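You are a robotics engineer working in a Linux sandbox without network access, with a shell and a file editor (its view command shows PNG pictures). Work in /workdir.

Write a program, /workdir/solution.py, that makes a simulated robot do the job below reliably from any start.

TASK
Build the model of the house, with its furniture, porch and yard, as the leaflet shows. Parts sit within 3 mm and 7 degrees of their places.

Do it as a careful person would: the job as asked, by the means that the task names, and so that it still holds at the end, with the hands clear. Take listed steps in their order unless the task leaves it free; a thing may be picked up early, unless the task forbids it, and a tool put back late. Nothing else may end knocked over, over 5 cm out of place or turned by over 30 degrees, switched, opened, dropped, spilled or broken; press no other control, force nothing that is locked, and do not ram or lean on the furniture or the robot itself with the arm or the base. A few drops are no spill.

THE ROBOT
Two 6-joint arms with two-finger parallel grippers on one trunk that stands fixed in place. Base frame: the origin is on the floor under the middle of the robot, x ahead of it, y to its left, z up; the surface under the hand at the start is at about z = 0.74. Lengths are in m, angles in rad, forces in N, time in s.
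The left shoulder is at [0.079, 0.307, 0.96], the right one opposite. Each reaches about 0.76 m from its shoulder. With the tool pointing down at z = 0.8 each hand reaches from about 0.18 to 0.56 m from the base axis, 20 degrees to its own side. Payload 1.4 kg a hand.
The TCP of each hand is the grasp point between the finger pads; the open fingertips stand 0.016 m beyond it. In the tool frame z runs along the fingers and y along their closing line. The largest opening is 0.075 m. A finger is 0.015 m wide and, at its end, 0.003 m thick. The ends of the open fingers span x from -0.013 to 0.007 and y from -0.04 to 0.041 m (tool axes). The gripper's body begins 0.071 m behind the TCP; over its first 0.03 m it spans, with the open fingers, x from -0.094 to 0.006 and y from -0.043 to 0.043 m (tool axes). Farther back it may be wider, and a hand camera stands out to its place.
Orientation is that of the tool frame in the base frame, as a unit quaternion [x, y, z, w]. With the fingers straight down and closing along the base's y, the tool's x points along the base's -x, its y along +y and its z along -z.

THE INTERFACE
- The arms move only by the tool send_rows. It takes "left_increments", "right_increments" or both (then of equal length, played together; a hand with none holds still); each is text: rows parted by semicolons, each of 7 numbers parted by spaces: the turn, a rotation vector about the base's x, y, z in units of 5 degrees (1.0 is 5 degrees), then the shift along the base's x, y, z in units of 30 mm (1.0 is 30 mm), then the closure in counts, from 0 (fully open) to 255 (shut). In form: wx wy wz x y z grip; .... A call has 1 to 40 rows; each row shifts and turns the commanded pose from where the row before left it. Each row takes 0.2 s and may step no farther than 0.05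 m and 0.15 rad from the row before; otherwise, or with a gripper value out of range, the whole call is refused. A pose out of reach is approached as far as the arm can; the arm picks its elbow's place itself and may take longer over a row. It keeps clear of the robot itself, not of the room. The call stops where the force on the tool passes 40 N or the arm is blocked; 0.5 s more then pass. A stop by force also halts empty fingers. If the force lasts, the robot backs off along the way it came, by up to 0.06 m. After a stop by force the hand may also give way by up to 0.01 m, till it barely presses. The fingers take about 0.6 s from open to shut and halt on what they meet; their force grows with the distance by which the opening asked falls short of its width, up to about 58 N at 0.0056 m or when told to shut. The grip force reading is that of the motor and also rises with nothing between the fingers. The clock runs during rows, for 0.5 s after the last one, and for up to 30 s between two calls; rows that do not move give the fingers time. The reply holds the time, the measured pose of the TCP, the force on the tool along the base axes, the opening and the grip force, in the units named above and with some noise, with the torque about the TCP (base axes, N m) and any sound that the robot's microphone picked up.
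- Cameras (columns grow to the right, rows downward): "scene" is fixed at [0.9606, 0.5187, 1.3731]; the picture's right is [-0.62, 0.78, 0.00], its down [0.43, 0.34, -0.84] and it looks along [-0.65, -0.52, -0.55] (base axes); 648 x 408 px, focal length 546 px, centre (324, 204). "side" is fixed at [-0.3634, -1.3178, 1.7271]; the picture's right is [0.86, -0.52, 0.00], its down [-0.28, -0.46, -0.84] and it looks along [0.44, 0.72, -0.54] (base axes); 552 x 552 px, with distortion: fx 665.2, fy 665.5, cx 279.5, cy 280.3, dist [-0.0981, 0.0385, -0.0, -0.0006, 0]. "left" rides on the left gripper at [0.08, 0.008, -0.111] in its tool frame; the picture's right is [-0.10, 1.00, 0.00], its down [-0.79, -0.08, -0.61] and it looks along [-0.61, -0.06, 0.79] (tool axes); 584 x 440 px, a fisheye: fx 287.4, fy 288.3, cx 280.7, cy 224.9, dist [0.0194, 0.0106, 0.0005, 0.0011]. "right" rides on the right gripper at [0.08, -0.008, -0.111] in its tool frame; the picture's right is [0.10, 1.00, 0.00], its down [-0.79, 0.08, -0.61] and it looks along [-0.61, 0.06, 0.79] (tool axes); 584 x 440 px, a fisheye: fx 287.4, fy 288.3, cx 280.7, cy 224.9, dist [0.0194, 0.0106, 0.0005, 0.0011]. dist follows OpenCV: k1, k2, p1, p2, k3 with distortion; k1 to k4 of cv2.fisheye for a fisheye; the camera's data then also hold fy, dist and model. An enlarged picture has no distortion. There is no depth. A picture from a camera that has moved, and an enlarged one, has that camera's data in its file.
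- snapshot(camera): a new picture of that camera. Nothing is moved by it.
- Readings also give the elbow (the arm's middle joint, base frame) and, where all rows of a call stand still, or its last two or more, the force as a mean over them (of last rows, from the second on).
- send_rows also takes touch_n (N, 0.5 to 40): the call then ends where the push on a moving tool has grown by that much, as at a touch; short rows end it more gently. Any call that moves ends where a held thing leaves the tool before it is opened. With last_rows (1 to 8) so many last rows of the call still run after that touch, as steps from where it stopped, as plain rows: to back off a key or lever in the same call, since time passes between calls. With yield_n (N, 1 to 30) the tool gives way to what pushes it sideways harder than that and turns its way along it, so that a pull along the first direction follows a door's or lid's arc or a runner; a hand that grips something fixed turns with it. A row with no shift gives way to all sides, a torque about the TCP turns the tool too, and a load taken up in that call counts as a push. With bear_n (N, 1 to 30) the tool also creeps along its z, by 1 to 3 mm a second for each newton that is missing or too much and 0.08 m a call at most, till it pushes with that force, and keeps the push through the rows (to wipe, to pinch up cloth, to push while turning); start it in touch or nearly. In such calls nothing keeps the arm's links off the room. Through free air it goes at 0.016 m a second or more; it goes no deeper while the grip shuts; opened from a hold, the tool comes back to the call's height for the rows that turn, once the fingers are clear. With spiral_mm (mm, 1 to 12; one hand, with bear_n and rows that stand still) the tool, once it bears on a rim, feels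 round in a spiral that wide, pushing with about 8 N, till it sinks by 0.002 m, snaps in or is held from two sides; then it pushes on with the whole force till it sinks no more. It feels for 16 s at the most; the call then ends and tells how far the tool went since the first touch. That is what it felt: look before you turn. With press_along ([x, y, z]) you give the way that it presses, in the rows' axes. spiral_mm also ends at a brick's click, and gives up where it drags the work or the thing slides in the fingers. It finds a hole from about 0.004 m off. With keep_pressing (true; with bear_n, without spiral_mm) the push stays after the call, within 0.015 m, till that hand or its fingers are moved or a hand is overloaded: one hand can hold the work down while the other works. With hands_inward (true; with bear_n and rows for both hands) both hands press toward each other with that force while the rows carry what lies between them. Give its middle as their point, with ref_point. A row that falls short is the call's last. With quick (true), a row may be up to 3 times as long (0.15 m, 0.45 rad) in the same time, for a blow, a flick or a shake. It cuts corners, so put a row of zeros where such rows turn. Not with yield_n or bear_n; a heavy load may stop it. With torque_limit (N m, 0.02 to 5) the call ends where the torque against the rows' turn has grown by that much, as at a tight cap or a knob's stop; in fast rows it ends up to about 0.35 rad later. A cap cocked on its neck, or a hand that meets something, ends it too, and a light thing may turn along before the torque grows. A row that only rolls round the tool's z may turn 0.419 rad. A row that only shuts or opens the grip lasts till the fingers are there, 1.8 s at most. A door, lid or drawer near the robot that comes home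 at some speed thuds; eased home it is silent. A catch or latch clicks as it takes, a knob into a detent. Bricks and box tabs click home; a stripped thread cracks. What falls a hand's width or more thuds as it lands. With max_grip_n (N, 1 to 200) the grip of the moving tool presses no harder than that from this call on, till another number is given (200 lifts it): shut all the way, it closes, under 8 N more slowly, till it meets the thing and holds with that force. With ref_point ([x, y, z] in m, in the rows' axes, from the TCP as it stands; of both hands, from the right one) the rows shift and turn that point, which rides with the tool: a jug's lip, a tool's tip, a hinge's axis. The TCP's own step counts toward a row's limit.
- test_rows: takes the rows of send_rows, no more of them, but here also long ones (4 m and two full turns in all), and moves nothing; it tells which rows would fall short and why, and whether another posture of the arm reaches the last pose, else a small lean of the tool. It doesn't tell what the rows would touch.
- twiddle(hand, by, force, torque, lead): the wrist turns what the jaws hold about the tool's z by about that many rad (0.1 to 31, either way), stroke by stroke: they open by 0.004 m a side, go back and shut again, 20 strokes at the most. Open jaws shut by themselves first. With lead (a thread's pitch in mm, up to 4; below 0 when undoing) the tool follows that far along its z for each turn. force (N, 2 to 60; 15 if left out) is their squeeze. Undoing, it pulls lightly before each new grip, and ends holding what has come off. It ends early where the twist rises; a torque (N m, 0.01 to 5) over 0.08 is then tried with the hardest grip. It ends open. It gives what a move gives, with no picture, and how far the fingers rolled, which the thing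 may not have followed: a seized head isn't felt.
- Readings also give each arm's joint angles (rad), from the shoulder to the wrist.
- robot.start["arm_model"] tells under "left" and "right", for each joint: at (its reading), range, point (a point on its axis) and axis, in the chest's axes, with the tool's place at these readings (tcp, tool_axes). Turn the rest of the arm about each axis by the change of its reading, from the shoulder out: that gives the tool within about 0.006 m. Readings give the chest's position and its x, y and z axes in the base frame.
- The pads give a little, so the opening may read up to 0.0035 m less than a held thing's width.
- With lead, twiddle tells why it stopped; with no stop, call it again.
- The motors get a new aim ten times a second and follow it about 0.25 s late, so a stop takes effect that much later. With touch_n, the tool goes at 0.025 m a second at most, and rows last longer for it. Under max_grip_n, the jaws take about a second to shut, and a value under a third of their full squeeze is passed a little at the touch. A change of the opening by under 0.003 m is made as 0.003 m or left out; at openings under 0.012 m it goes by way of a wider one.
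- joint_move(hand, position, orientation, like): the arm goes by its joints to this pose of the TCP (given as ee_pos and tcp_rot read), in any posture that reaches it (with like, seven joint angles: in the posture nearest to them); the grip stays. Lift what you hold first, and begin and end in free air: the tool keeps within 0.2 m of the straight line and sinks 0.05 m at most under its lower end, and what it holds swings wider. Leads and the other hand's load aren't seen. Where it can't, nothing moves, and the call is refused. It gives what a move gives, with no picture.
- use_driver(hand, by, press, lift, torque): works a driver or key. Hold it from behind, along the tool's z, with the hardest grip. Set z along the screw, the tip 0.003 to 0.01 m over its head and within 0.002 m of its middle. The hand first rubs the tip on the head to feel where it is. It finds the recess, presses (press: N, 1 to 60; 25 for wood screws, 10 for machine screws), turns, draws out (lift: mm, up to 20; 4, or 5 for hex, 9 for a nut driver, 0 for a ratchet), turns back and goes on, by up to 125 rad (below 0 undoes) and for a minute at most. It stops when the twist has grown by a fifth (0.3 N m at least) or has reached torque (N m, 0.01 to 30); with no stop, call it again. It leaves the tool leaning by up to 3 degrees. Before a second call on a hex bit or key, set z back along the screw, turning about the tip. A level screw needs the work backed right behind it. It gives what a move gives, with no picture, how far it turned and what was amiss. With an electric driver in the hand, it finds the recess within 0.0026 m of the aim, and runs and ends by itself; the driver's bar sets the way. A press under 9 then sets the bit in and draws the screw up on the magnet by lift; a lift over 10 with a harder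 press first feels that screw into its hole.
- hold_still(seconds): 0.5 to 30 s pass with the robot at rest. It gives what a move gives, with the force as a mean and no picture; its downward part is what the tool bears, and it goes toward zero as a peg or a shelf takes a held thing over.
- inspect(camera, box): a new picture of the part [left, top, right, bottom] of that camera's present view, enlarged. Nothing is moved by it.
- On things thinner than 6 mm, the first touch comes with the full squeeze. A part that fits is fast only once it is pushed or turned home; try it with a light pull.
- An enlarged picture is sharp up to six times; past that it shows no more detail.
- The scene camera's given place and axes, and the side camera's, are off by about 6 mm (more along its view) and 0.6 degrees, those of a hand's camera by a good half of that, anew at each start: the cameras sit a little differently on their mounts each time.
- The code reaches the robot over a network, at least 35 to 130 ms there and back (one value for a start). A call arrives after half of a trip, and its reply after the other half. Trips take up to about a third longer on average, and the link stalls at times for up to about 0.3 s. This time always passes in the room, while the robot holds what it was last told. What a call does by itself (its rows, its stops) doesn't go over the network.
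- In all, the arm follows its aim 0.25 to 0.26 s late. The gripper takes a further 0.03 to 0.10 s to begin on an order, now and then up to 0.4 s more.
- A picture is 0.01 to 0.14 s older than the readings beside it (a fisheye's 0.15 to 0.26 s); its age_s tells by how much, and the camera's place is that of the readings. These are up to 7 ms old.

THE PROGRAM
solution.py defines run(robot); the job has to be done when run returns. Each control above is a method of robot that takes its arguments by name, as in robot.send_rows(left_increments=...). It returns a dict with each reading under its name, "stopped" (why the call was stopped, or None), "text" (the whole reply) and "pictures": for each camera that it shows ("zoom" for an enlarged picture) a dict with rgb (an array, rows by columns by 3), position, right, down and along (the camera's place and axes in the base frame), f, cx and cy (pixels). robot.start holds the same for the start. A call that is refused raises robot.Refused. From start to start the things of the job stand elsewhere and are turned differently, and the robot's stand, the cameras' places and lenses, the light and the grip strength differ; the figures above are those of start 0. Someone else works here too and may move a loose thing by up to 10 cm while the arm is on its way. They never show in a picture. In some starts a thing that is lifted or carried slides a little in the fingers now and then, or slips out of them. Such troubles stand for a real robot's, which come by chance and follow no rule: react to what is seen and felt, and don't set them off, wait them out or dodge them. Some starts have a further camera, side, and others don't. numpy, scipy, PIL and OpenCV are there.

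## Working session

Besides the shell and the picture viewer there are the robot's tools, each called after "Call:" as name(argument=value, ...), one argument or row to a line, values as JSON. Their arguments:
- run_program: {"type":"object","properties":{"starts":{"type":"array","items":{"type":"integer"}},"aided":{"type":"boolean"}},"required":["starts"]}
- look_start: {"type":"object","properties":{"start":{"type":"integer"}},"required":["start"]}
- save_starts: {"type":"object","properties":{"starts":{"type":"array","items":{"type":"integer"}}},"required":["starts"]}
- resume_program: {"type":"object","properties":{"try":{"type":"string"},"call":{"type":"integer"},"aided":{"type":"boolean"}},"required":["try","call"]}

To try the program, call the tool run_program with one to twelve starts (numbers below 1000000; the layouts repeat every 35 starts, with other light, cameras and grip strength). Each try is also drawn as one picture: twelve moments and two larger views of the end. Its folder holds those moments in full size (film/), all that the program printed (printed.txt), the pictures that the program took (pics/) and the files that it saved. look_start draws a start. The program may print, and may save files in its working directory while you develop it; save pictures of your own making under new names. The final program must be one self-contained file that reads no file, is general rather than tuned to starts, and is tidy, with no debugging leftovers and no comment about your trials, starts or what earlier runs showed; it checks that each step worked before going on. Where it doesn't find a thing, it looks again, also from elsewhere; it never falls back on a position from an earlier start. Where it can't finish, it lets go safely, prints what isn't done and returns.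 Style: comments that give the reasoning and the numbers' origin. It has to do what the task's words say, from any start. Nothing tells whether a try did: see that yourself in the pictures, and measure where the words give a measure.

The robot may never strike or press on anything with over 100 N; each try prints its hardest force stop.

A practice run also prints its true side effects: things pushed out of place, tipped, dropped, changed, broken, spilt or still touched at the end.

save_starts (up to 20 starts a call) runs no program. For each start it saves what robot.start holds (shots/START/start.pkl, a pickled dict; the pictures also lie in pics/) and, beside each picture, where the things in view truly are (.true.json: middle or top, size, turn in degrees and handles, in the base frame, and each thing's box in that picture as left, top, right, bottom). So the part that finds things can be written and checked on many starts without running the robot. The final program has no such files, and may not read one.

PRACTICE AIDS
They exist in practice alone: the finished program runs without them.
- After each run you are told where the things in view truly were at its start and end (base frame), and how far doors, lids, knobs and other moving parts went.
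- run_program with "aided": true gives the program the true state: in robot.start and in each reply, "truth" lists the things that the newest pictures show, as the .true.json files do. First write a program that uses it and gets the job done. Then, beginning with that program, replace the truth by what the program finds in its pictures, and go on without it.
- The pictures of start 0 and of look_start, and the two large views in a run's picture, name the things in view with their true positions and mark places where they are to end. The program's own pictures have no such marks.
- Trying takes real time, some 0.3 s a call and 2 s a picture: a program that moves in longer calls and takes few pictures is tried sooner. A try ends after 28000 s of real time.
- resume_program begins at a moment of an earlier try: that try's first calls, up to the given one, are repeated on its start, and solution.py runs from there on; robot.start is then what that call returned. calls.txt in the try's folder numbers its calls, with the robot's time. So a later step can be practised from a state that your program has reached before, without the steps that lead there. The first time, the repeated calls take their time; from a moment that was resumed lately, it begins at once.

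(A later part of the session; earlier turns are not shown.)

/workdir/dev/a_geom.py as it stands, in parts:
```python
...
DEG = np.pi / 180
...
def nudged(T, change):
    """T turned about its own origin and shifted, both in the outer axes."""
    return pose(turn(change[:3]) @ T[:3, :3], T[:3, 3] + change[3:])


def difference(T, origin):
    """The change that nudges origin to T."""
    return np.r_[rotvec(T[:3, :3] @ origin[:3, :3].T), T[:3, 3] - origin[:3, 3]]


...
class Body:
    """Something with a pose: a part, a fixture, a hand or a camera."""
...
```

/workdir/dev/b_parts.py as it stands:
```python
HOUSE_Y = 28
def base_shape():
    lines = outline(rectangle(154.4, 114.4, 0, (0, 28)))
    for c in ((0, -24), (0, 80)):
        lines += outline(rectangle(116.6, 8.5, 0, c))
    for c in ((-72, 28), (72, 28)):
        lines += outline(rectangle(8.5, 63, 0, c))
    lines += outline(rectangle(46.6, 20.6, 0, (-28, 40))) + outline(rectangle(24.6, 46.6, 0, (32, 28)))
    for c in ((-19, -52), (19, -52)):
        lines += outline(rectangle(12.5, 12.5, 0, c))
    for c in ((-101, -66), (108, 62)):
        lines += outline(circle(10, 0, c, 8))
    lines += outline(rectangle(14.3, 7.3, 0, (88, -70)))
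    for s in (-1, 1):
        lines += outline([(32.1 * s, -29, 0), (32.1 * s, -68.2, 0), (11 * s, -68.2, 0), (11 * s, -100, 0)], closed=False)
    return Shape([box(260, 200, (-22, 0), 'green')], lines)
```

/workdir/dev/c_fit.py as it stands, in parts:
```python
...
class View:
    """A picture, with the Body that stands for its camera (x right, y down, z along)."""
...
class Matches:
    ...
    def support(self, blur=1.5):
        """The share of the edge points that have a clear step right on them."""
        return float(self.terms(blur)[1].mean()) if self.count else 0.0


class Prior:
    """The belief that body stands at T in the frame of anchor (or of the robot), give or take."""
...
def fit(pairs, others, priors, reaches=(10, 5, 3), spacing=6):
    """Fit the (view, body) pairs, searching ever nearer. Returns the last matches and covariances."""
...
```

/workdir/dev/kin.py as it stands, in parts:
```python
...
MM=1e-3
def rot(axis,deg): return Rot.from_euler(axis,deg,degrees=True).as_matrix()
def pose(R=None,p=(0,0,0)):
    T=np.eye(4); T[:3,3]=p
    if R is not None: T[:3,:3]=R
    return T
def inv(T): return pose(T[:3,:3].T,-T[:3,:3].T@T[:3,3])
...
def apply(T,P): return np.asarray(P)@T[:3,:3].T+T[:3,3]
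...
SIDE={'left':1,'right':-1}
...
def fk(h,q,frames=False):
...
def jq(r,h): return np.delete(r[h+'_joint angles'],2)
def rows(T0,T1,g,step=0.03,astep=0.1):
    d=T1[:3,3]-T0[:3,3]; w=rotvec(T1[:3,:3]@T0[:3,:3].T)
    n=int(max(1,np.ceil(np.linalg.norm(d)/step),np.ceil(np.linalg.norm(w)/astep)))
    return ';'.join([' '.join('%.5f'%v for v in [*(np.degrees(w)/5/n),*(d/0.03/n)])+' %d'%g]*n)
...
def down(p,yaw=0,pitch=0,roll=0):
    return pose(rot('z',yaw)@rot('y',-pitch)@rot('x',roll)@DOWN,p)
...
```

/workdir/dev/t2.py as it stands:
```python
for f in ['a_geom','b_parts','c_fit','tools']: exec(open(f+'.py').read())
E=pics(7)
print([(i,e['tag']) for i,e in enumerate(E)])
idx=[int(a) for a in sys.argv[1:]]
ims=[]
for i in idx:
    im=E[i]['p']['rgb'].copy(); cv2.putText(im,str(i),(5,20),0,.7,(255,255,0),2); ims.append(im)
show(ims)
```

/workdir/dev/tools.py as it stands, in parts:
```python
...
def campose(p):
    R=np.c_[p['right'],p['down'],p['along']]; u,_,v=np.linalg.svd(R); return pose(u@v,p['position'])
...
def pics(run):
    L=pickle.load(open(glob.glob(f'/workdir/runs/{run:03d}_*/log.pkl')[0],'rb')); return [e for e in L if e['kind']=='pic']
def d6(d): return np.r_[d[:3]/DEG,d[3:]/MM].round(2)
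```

View /workdir/v/a.png

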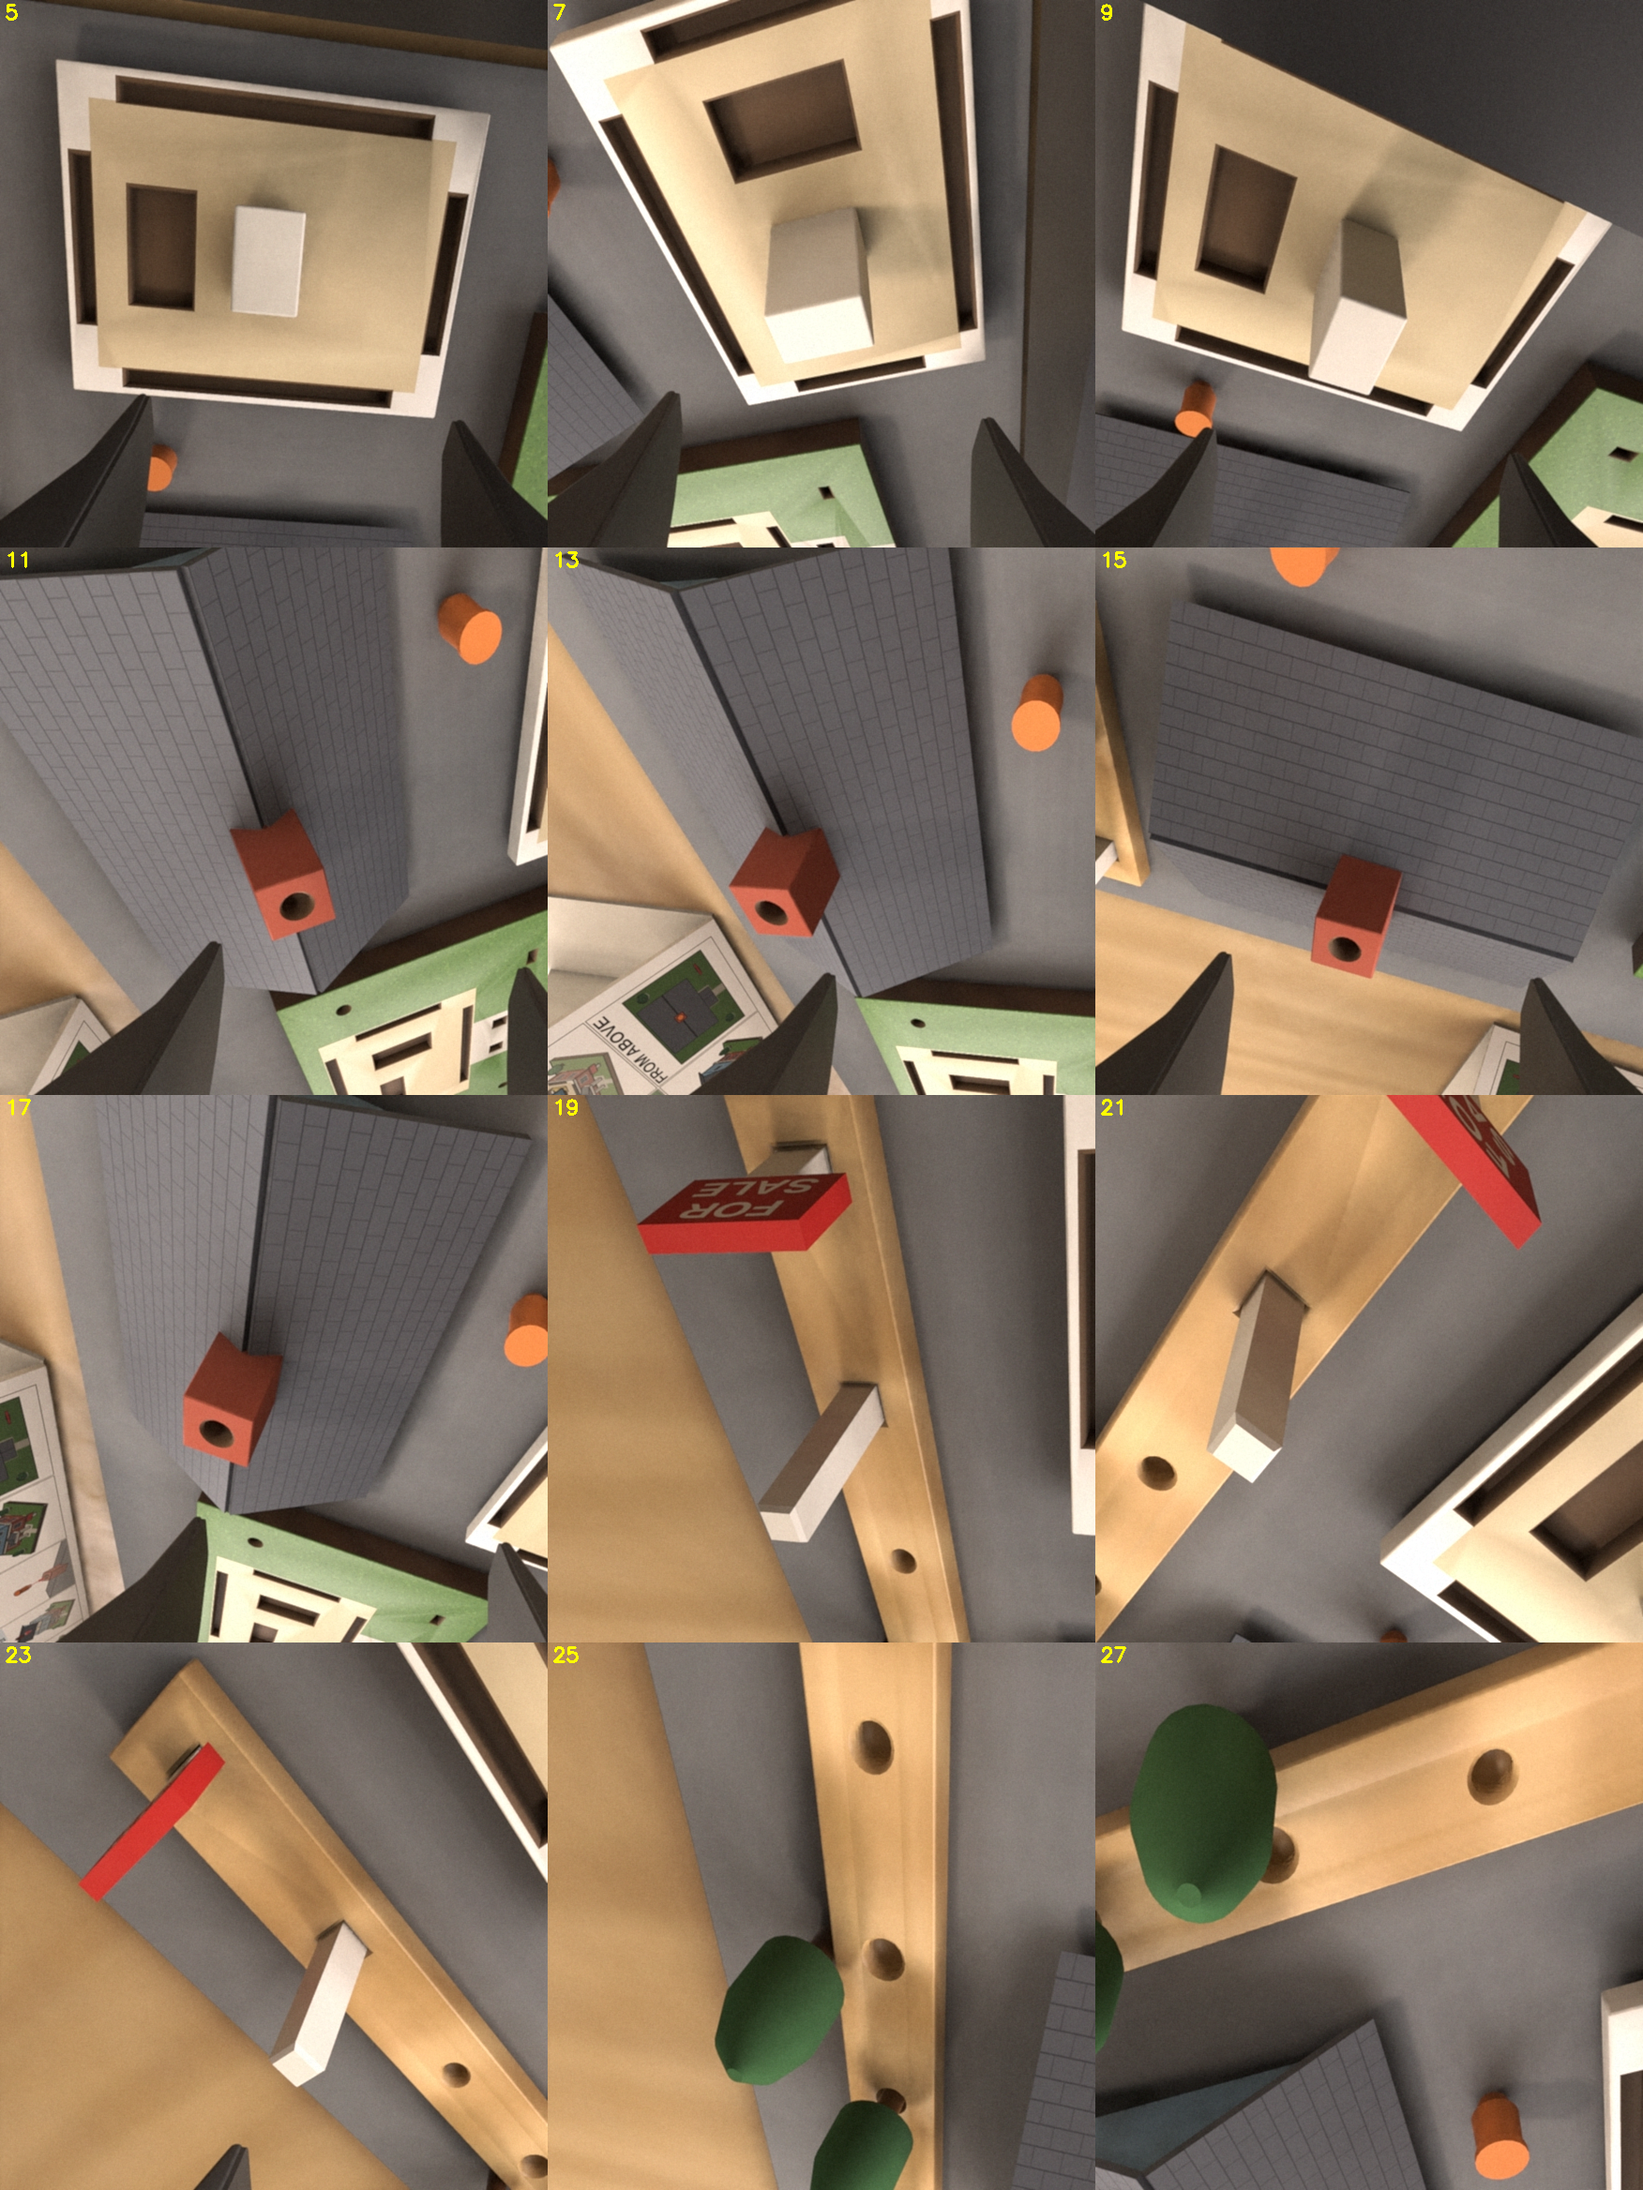

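```bash
cd /workdir/dev; python3 t2.py 39 41 47 53 59 61 63 65 71 >/dev/null; python3 -c "
import cv2; a=cv2.imread('../v/a.png'); cv2.imwrite('../v/a.png',cv2.resize(a,None,fx=.8,fy=.8,interpolation=cv2.INTER_AREA))"; cp ../v/a.png ../v/b.png;  python3 t2.py 76 80 88 75 83 87 >/dev/null
```

```text
(no output)
```

View /workdir/v/b.png

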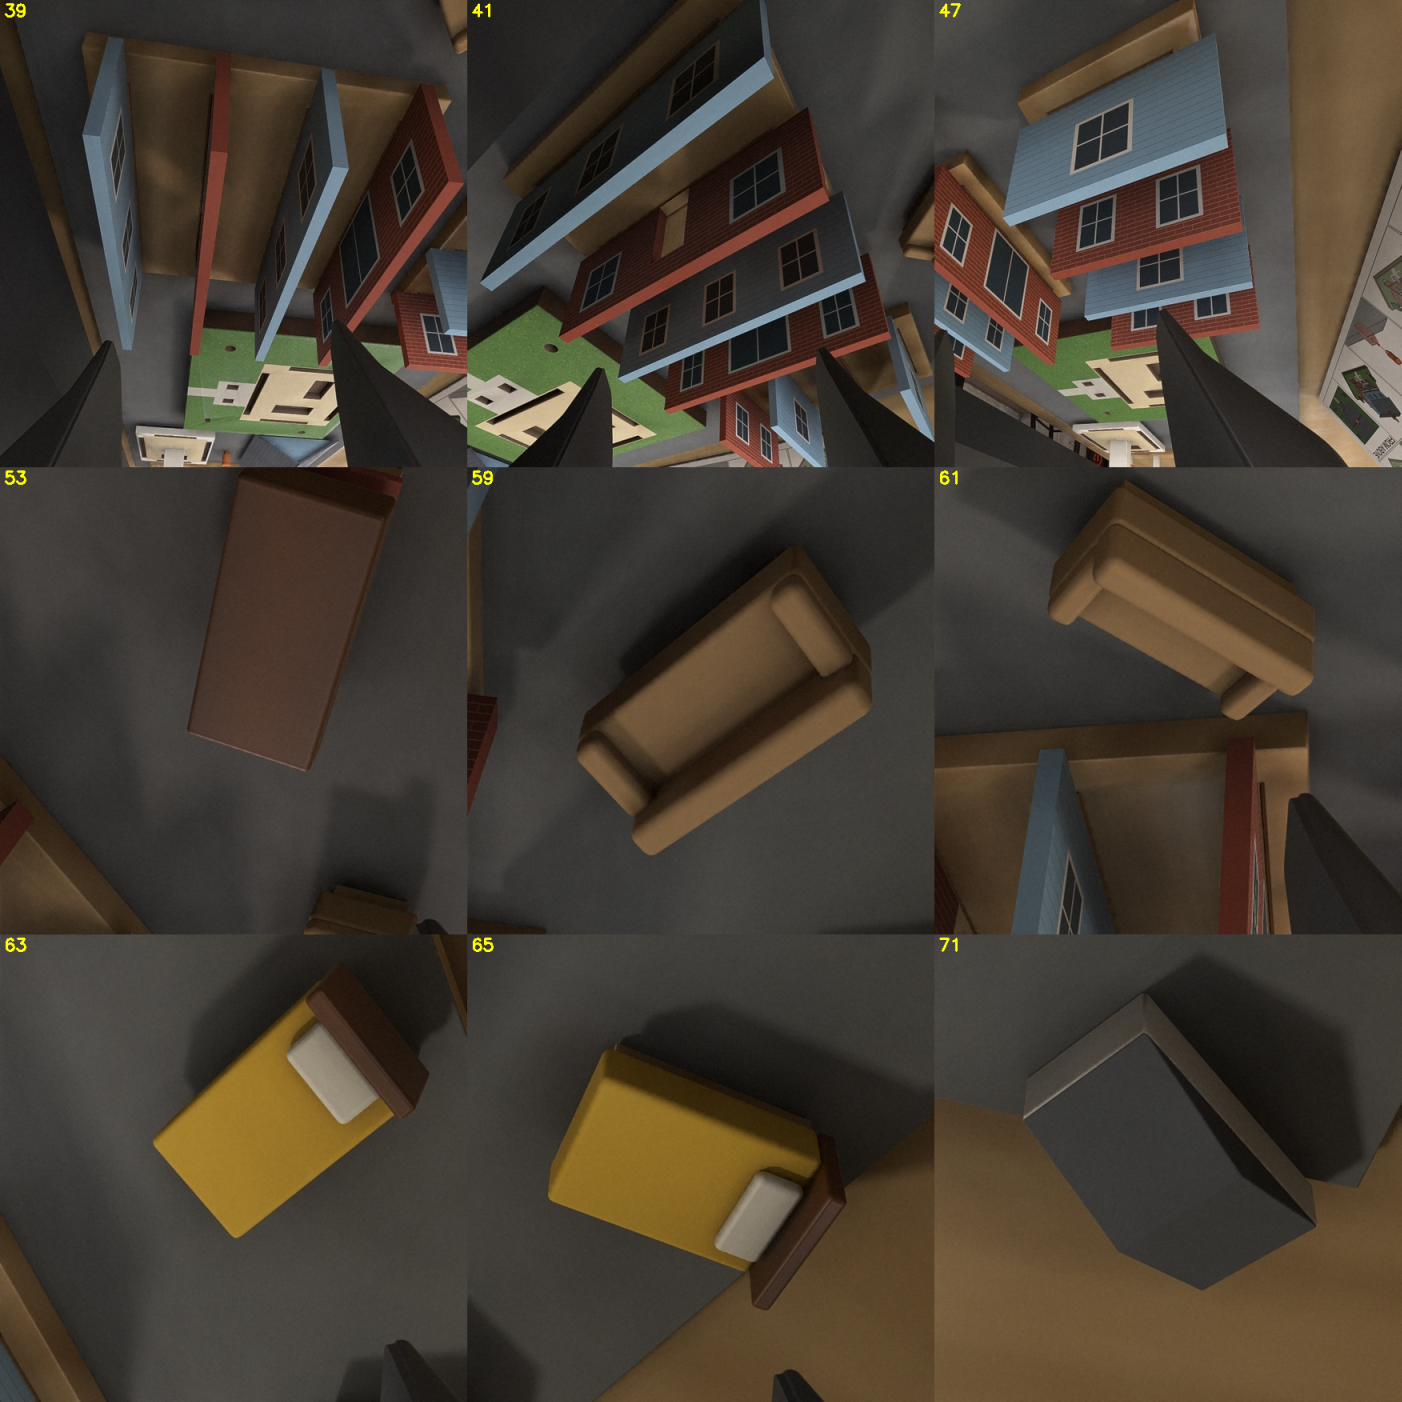

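View /workdir/v/a.png

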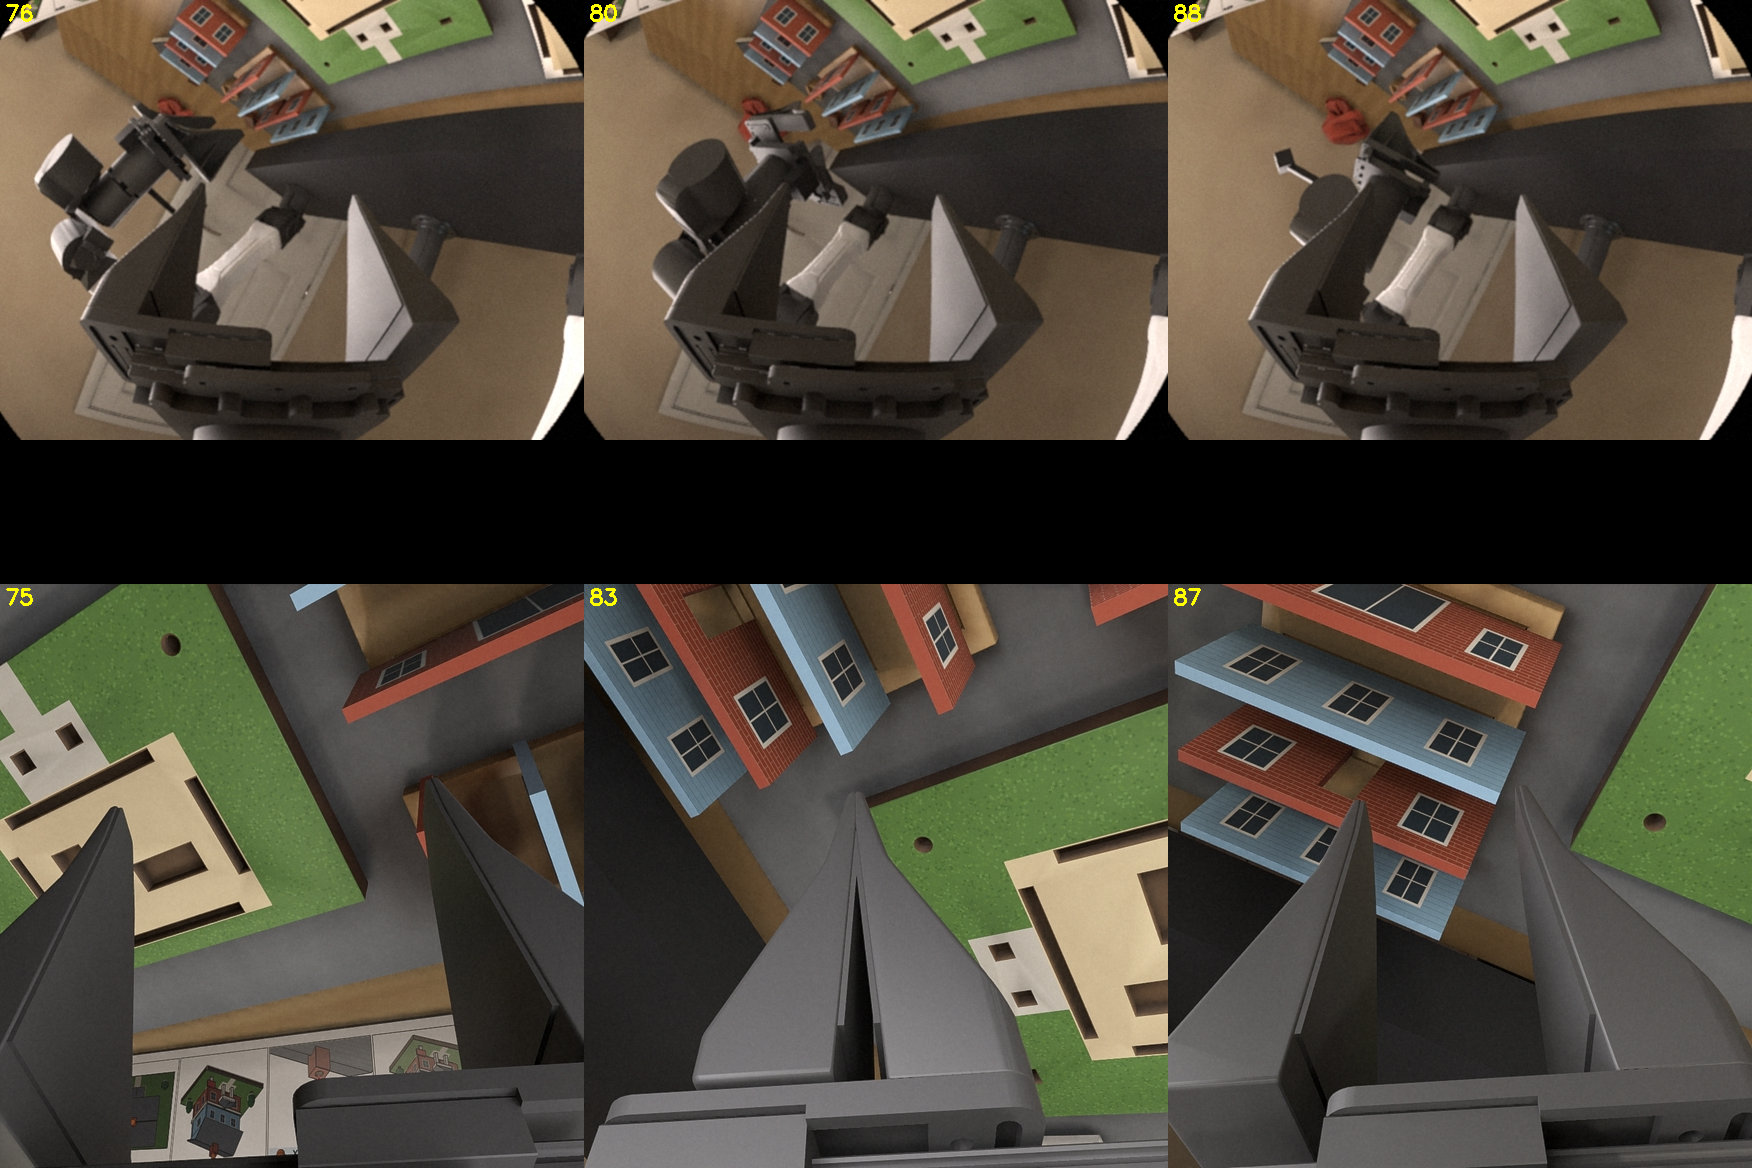

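```bash
cd /workdir/dev
cat > t3.py <<'EOF'
from kin import fk,ik,jq,rd,SIDE
for f in ['a_geom','b_parts','c_fit','tools']: exec(open(f+'.py').read())
from scipy.optimize import least_squares
base=Body(base_shape(),pose(rot('z',-90),(0.345,-0.05,0.771)))
E=[e for e in pics(6)+pics(7) if e['box'] is None]
def grav(h,q):
    T,F=fk(h,q,True); s=SIDE[h]
    ms=[(1.0,apply(F[1],[0,0,.13])),(1.0,apply(F[2],[.12,0,.05])),(.45,apply(F[3],[0,0,-.05])),(.4,apply(F[4],[0,0,-.02])),(.7,apply(F[5],[0,0,-.08]))]
    ax=[F[0][:3,2]*-s,F[1][:3,1],F[2][:3,1],F[3][:3,1],F[4][:3,0]*s,F[5][:3,2]*s]
    return np.array([sum(np.cross(p-F[j][:3,3],[0,0,-9.81*m])@ax[j] for m,p in ms[max(j-1,0):]) for j in range(6)])
def model(h,q,T0,th):
    tau=grav(h,q); dq=th[:6]+np.r_[0,th[6:10]*tau[1:5],0]
    return fk(h,q+dq)@inv(fk(h,q))@T0@nudged(np.eye(4),th[10:16])
sd=np.r_[[.03]*6,.003,.003,.02,.02,[.4*DEG]*3,[3*MM]*3]
for h in ['right','left']:
    Eh=[e for e in E if e['cam']==h]; th=np.zeros(16); D=[]
    for it in range(3):
        D=[]
        for e in Eh:
            T0=campose(e['p']); q=jq(e['r'],h); Tp=model(h,q,T0,th); cam=Body(None,Tp); v=View(e['p'],cam)
            m,c=fit([(v,base)],[],[Prior(cam,Tp,4,12) if it==0 else Prior(cam,Tp,1.5,6)],(30,20,10,5,3) if it==0 else (10,5,3))
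            if m[0].count>120 and m[0].support()>.65: D.append((q,T0,cam.T,np.linalg.cholesky(np.linalg.inv(c[cam]+np.diag([(.1*DEG)**2]*3+[(.5*MM)**2]*3))).T,e))
        r=least_squares(lambda t:np.concatenate([L@difference(T,model(h,q,T0,t)) for q,T0,T,L,e in D]+[t/sd]),th,loss='soft_l1',x_scale=sd); th=r.x
    print(h,len(D),'off',th[:6]/DEG,'compl deg/Nm',th[6:10]/DEG,'mount',d6(th[10:]))
    print('sd',np.sqrt(np.diag(np.linalg.inv(r.jac.T@r.jac)))/np.r_[[DEG]*13,[MM]*3])
    for q,T0,T,L,e in D:
        M=model(h,q,T0,th); ctr=np.array([0.345,-0.05,.771])
        print(q.round(2),d6(difference(T,M)),'at base',((apply(T@inv(M),ctr)-ctr)/MM).round(1), 'chi %.1f'%np.linalg.norm(L@difference(T,M)))
    pickle.dump(th,open(f'th_{h}.pkl','wb'))
EOF
python3 t3.py
```

```text
right 30 off [-1.404  3.14  -5.978  4.333 -0.844 -1.429] compl deg/Nm [-0.102  0.584  0.476  0.552] mount [ 0.06 -0.   -0.14  0.26  0.56  6.55]
sd [0.08  0.261 0.905 0.212 0.092 0.405 0.022 0.192 0.285 0.412 0.086 0.253 0.324 0.949 0.781 0.779]
[0.7  0.61 1.21 1.31 1.57 0.17] [-0.28 -0.03 -0.2   0.49  0.37  0.51] at base [ 0.8 -1.1  0.3] chi 2.5
[0.61 0.74 1.04 1.48 1.47 0.6 ] [-0.51  0.08 -0.    0.96  3.95  1.12] at base [0.6 1.4 0.9] chi 3.5
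[0.64 0.62 1.42 1.12 1.56 0.64] [-0.29  0.17 -0.16  0.66  0.35  0.42] at base [ 0.  -0.9  0.2] chi 2.4
[ 0.74  0.65  1.37  1.13  1.57 -0.3 ] [-0.61  0.3  -0.18  1.63 -1.66  0.66] at base [ 0.7 -4.  -0.2] chi 6.9
[ 0.81  0.56  1.52  1.08  1.57 -1.1 ] [-0.85  0.48 -0.08  3.53 -3.78 -0.17] at base [ 1.9 -6.9 -0.9] chi 11.9
[0.6  0.5  1.61 1.04 1.57 1.46] [-0.21  0.07  0.04  0.44  1.43 -0.43] at base [ 0.2  0.7 -0.3] chi 2.0
[0.73 0.22 2.04 0.38 1.68 0.18] [ 0.38 -0.07  0.43  0.33 -3.86 -2.22] at base [-0.  -2.1 -1.6] chi 7.0
[0.56 0.56 1.55 1.   1.14 0.03] [-0.42  0.48  0.26  0.78 -0.55  2.04] at base [-1.3 -1.9  1. ] chi 5.2
[0.88 0.72 1.3  1.28 1.98 0.39] [-0.4  -0.07 -0.26  1.33 -1.85 -1.68] at base [ 1.6 -3.8 -1.6] chi 7.1
[0.74 0.59 1.04 1.5  1.62 0.22] [-0.33 -0.2   0.07 -0.91  2.39 -0.78] at base [ 0.2  0.6 -0.8] chi 2.2
[0.56 0.82 1.1  1.22 1.62 0.04] [-0.34  0.31  0.12  1.93  2.8   2.06] at base [0.6 1.5 1.6] chi 4.8
[0.77 0.3  1.93 0.93 1.62 0.24] [-0.48  0.16 -0.17  0.62 -4.61 -1.05] at base [ 0.3 -6.8 -2.2] chi 10.3
[0.66 0.63 1.44 1.09 1.61 0.65] [-0.28  0.03  0.16  0.25  0.96  0.11] at base [0.1 0.1 0. ] chi 2.1
[0.6  0.86 0.94 1.47 1.49 0.58] [-0.52  0.17 -0.05  2.18  4.43  0.81] at base [1.4 2.1 0.7] chi 5.0
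[0.72 0.56 1.39 1.16 1.58 0.2 ] [-0.3   0.19 -0.15  0.52 -1.08  0.39] at base [-0.2 -2.6 -0.1] chi 3.9
[ 0.71  0.34  1.75  0.89  1.44 -0.67] [-0.5   0.14  0.23  0.28 -2.97  0.17] at base [-0.8 -4.8 -0.9] chi 7.7
[0.66 0.56 1.43 1.12 1.59 0.83] [-0.14  0.01  0.14 -0.24  1.4  -0.11] at base [-0.2  1.  -0.1] chi 2.1
[0.75 0.03 2.21 0.44 1.61 0.05] [ 0.38 -0.08  0.31  1.39 -5.27 -3.65] at base [ 1.  -3.4 -2.7] chi 8.8
[0.03 0.24 2.02 1.11 1.56 0.03] [ 0.11  0.19 -0.03  1.76  4.65  1.87] at base [1.1 5.  2. ] chi 8.0
[-0.18 -0.39  2.49  0.98  1.28 -1.4 ] [ 0.02 -0.36  0.58  6.39 -0.11 -1.95] at base [ 3.8  1.5 -0.9] chi 7.0
[-0.04 -0.47  2.55  0.78  1.48 -0.3 ] [ 0.45 -0.76  0.13  3.77  1.58 -3.7 ] at base [5.7 3.6 1.4] chi 7.9
[-0.1   0.68  1.29  1.48  1.29 -1.46] [ 0.03  0.31 -0.18  5.82  2.81  4.71] at base [6.  3.1 5.3] chi 10.3
[-0.18 -0.14  2.31  0.76  1.22 -1.54] [ 0.33 -0.59  0.37  3.68  3.   -1.14] at base [3.1 4.4 1.6] chi 7.4
[0.17 0.08 2.12 0.6  1.8  0.03] [ 0.54 -0.9   0.   -0.52  3.02  0.51] at base [2.6 4.9 4. ] chi 9.8
[-0.26  0.09  2.08  0.94  1.16 -2.05] [ 0.3  -0.65 -0.2   0.44  2.91  2.51] at base [4.  4.  4.3] chi 8.5
[-0.15 -0.39  2.57  0.55  1.85 -0.02] [ 0.34 -1.64  0.32  1.37  4.05 -3.17] at base [4.9 6.2 4.2] chi 12.3
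[ 0.22 -0.02  1.69  1.35  0.75 -2.05] [-0.14  0.05  0.37  0.57  2.   -1.68] at base [-1.   0.9 -2.1] chi 3.6
[ 0.22 -0.02  1.69  1.35  0.75 -2.05] [-0.11  0.06  0.35  0.47  1.97 -1.94] at base [-1.1  1.  -2.3] chi 3.7
[ 0.22 -0.02  1.69  1.35  0.75 -2.05] [-0.12  0.07  0.38  0.68  2.03 -1.87] at base [-1.1  1.  -2.2] chi 3.7
[ 0.22 -0.02  1.69  1.35  0.75 -2.05] [-0.1   0.1   0.38  0.78  1.93 -1.99] at base [-1.1  1.  -2.2] chi 3.7
left 19 off [-1.844  1.297 -6.776  5.646 -1.134  0.146] compl deg/Nm [ 0.047  0.685  0.623 -3.371] mount [ 0.18  0.4   0.17  0.06 -3.19  7.18]
sd [0.099 0.371 1.43  0.566 0.129 0.472 0.024 0.269 0.424 0.946 0.179 0.302 0.372 1.241 1.958 1.762]
[0.9  0.59 1.34 1.   1.59 0.12] [ 0.02 -0.23 -0.3  -0.85  2.19 -1.44] at base [-0.5  1.8 -1.1] chi 4.5
[ 0.89  0.61  1.34  1.01  1.47 -0.5 ] [ 0.66 -0.15 -0.43 -1.13  2.55  0.5 ] at base [-1.6  4.9 -1. ] chi 8.8
[0.96 0.58 1.42 0.94 1.77 0.76] [-0.37 -0.07 -0.49 -0.56  2.55 -2.67] at base [-0.6  0.1 -2.3] chi 5.8
[0.91 0.28 1.92 0.48 1.59 0.04] [-0.01  0.24 -0.8  -2.17  6.21 -1.71] at base [-4.9  4.7 -2.1] chi 13.0
[ 0.07 -0.33  2.39  0.96  1.12 -1.3 ] [ 0.59 -0.25 -1.02  3.69  1.44 -9.24] at base [ -2.9   1.6 -13.1] chi 15.0
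[ 0.35 -0.48  2.5   0.7   1.46 -0.16] [-0.48 -0.33 -0.35  3.87  3.54 -6.42] at base [ 3.   0.6 -2.4] chi 6.5
[ 0.11  0.75  1.09  1.46  1.22 -1.27] [ 0.91 -0.14  0.16  3.4   0.56  6.11] at base [ 5.   3.7 -0.5] chi 6.8
[0.24 0.25 1.87 0.62 1.54 0.34] [-0.08 -0.72 -0.06  0.58 -4.27  3.21] at base [ 2.9 -4.6  4. ] chi 10.6
[ 0.16  0.19  1.96  0.65  1.27 -0.49] [ 0.23  0.02 -0.51  2.17 -0.55  1.24] at base [-1.1  0.  -0.2] chi 3.5
[-0.42 -0.37  2.54  0.7   1.35 -0.26] [-0.7   0.02 -0.59  9.88 -1.01 -5.86] at base [ 5.6 -5.6 -0.9] chi 8.6
[-0.2   0.45  1.71  1.36  1.28 -1.28] [ 0.16  1.06 -0.15  3.43 -0.66  0.37] at base [-1.7 -0.2 -1.5] chi 4.6
[-0.11 -0.06  2.32  0.57  1.44  0.04] [-0.22 -0.08 -0.16  3.15 -0.98  1.15] at base [ 2.4 -2.1  2.7] chi 5.2
[-0.23  0.69  1.3   1.34  1.33 -0.73] [-0.1   0.58 -0.32 11.22 -2.5   2.71] at base [ 6.2 -2.8  3.7] chi 8.7
[-0.33  0.55  1.53  1.32  1.34 -2.05] [-0.09 -0.25 -0.94 10.01 -5.51  0.92] at base [ 1.3 -4.5  1.4] chi 6.0
[-0.2   0.95  0.84  1.42  1.32 -1.07] [-0.59  0.6   0.59  5.49 -0.92 -3.88] at base [ 9.  -3.8  2.6] chi 9.5
[-0.3   0.7   1.3   1.31  1.26 -2.05] [ 0.41  0.09 -0.74 12.09  2.45  8.84] at base [4.4 5.4 4.9] chi 6.3
[0.48 0.46 1.48 1.26 1.34 0.02] [ 0.97 -0.35 -0.15  3.48 -0.68  0.6 ] at base [ 4.6  3.9 -2.9] chi 9.4
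[ 0.73  0.51  1.42  1.45  1.57 -1.3 ] [ 1.21  0.11 -0.19  1.25  0.62  1.04] at base [-0.   6.5 -3.6] chi 9.7
[ 0.8   0.32  1.69  1.32  1.73 -1.99] [ 0.84  0.36 -0.06  1.66  4.47 -3.68] at base [-0.2  8.4 -5.7] chi 13.5
```

```bash
cd /workdir/dev; cat > t4.py <<'EOF'
exec(open('t3.py').read().split("for h in ['right'")[0])
import os
def alllog(run): return pickle.load(open(glob.glob(f'/workdir/runs/{run:03d}_*/log.pkl')[0],'rb'))
DATA={}
for h in ['right','left']:
    th=pickle.load(open(f'th_{h}.pkl','rb')); D=[]
    for run in (6,7):
        last=None; dirn=np.zeros(6)
        for e in alllog(run):
            q=jq(e['r'],h)
            if last is not None: dirn=np.where(np.abs(q-last)>0.01,np.sign(q-last),dirn)
            last=q
            if e['kind']!='pic' or e['cam']!=h or e['box'] is not None: continue
            T0=campose(e['p']); Tp=model(h,q,T0,th); cam=Body(None,Tp); v=View(e['p'],cam)
            m,c=fit([(v,base)],[],[Prior(cam,Tp,2,10)],(15,10,5,3))
            if m[0].count>120 and m[0].support()>.65:
                m,c=fit([(v,base)],[],[Prior(cam,cam.T,5,50)],(3,3))
                D.append((q,T0,cam.T,c[cam],dirn.copy()))
    DATA[h]=D
pickle.dump(DATA,open('data67.pkl','wb'))
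EOF
python3 t4.py; cat > t5.py <<'EOF'
exec(open('t3.py').read().split("base=Body")[0]); exec('def grav'+open('t3.py').read().split('def grav')[1].split('def model')[0])
DATA=pickle.load(open(sys.argv[1],'rb'))
for h,D in DATA.items():
    s=SIDE[h[:5] if h.startswith('right') else 'left']; hh='right' if s<0 else 'left'; rows=[];ys=[]
    for q,T0,T,C,dirn in D:
        Tt,F=fk(hh,q,True); tau=grav(hh,q); f={}
        tw=lambda a,o:np.r_[a,np.cross(a,T[:3,3]-o)]
        ax=[F[0][:3,2]*-s,F[1][:3,1],F[2][:3,1],F[3][:3,1],F[4][:3,0]*s,F[5][:3,2]*s]
        for j in range(6):
            J=tw(ax[j],F[j][:3,3]); f[f'off{j}']=J*DEG; f[f'gain{j}']=J*DEG*(q[j]-[0,0,1.6,1,1.57,0][j]); f[f'dir{j}']=J*DEG*dirn[j]; f[f'tau{j}']=J*DEG*tau[j]; f[f'stau{j}']=J*DEG*np.tanh(tau[j]/.05)
            for k in (1,2): f[f'sin{k}_{j}']=J*DEG*np.sin(k*q[j]); f[f'cos{k}_{j}']=J*DEG*np.cos(k*q[j])
        for n,G in [('B',pose(None,F[0][:3,3]))]+[(f'L{j}',F[j]) for j in range(5)]+[('cam',T0)]:
            for k in range(3): f[f'{n}r{"xyz"[k]}']=tw(G[:3,k],G[:3,3])*DEG; f[f'{n}t{"xyz"[k]}']=np.r_[0,0,0,G[:3,k]]*MM
        L=np.linalg.cholesky(np.linalg.inv(C+np.diag([(.05*DEG)**2]*3+[(.3*MM)**2]*3))).T
        rows.append(L@np.array(list(f.values())).T); ys.append(L@difference(T,T0))
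    names=list(f); A=np.vstack(rows); y=np.concatenate(ys)
    sel=[names.index(f'off{j}') for j in range(6)]+[i for i,n in enumerate(names) if n.startswith('cam')]
    def sol(sel):
        lam=np.array([1/.4 if names[i].startswith('camr') else 1/3 for i in sel])
        B=np.vstack([A[:,sel],np.diag(lam)]); x=np.linalg.lstsq(B,np.r_[y,np.zeros(len(sel))],rcond=None)[0]; return x,np.sum((A[:,sel]@x-y)**2)/len(y)
    print(h,len(D),sol(sel)[1])
    for it in range(10):
        c=sorted((sol(sel+[i])[1],names[i],i) for i in range(len(names)) if i not in sel); sel.append(c[0][2]); print('  ',[(round(a,2),b) for a,b,_ in c[:5]])
    print({names[i]:round(float(v),2) for i,v in zip(sel,sol(sel)[0])})
EOF
python3 t5.py data67.pkl | sed 's/np.float64//g'
```

```text
right 30 21.517883915774796
   [((5.99), 'Btx'), ((14.89), 'Bry'), ((17.12), 'dir1'), ((17.71), 'cos2_1'), ((17.71), 'tau2')]
   [((2.82), 'Brx'), ((3.2), 'Bry'), ((5.18), 'L3tx'), ((5.18), 'L4tx'), ((5.25), 'tau1')]
   [((2.06), 'Bry'), ((2.34), 'dir0'), ((2.46), 'stau3'), ((2.47), 'tau3'), ((2.51), 'dir3')]
   [((1.53), 'tau3'), ((1.57), 'stau3'), ((1.64), 'tau2'), ((1.65), 'dir3'), ((1.77), 'L0ty')]
   [((1.22), 'dir0'), ((1.3), 'L0ty'), ((1.3), 'L1ty'), ((1.3), 'L2ty'), ((1.3), 'L3ty')]
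   [((1.02), 'sin1_3'), ((1.03), 'Btz'), ((1.03), 'L0tz'), ((1.03), 'L0ty'), ((1.03), 'L1ty')]
   [((0.92), 'L0ty'), ((0.92), 'L1ty'), ((0.92), 'L2ty'), ((0.92), 'L3ty'), ((0.92), 'L3rx')]
   [((0.85), 'dir3'), ((0.85), 'sin2_4'), ((0.86), 'sin2_0'), ((0.86), 'cos1_4'), ((0.87), 'tau4')]
   [((0.76), 'sin2_4'), ((0.77), 'cos1_4'), ((0.77), 'tau4'), ((0.78), 'gain4'), ((0.79), 'Btz')]
   [((0.72), 'sin2_0'), ((0.73), 'sin1_0'), ((0.73), 'gain0'), ((0.73), 'L0tx'), ((0.74), 'Btz')]
{'off0': -0.52, 'off1': 0.87, 'off2': 0.0, 'off3': 2.89, 'off4': -1.79, 'off5': -0.49, 'camrx': 0.05, 'camtx': 0.58, 'camry': 0.07, 'camty': 0.09, 'camrz': 0.04, 'camtz': 3.97, 'Btx': 13.26, 'Brx': -0.69, 'Bry': -1.0, 'tau3': 0.68, 'dir0': -0.1, 'sin1_3': 0.46, 'L0ty': -1.6, 'dir3': -0.06, 'sin2_4': 0.26, 'sin2_0': 0.09}
left 19 36.13224301527494
   [((14.26), 'Btx'), ((19.73), 'Bry'), ((28.05), 'Brx'), ((29.54), 'stau4'), ((30.54), 'L3tz')]
   [((6.99), 'Bty'), ((9.49), 'Brx'), ((9.94), 'Bry'), ((11.4), 'cos1_2'), ((11.41), 'gain2')]
   [((3.84), 'Bry'), ((5.78), 'Brx'), ((6.13), 'stau4'), ((6.26), 'sin2_4'), ((6.31), 'cos1_4')]
   [((3.15), 'dir0'), ((3.51), 'stau3'), ((3.52), 'tau2'), ((3.53), 'tau3'), ((3.56), 'cos1_3')]
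   [((2.97), 'Btz'), ((2.97), 'L0tz'), ((3.0), 'tau2'), ((3.0), 'Brx'), ((3.02), 'stau3')]
   [((2.88), 'L4ty'), ((2.89), 'L0ty'), ((2.89), 'L1ty'), ((2.89), 'L2ty'), ((2.89), 'L3ty')]
   [((2.81), 'cos1_1'), ((2.81), 'stau3'), ((2.82), 'L1rz'), ((2.83), 'cos2_1'), ((2.84), 'cos1_3')]
   [((2.65), 'cos2_1'), ((2.7), 'gain3'), ((2.71), 'cos1_3'), ((2.72), 'sin1_3'), ((2.72), 'cos2_3')]
   [((2.54), 'L1rz'), ((2.57), 'L0tx'), ((2.58), 'L2tx'), ((2.58), 'stau3'), ((2.58), 'cos1_3')]
   [((2.43), 'cos1_3'), ((2.43), 'stau3'), ((2.43), 'gain3'), ((2.47), 'cos2_3'), ((2.47), 'sin2_3')]
{'off0': -0.63, 'off1': 6.48, 'off2': 0.03, 'off3': 3.29, 'off4': -1.44, 'off5': 1.53, 'camrx': 0.27, 'camtx': -1.7, 'camry': 0.18, 'camty': 2.92, 'camrz': 0.18, 'camtz': 1.18, 'Btx': 14.39, 'Bty': 7.61, 'Bry': -1.29, 'dir0': -0.13, 'Btz': -3.43, 'L4ty': -1.8, 'cos1_1': -6.74, 'cos2_1': 1.71, 'L1rz': -0.3, 'cos1_3': 0.67}
```

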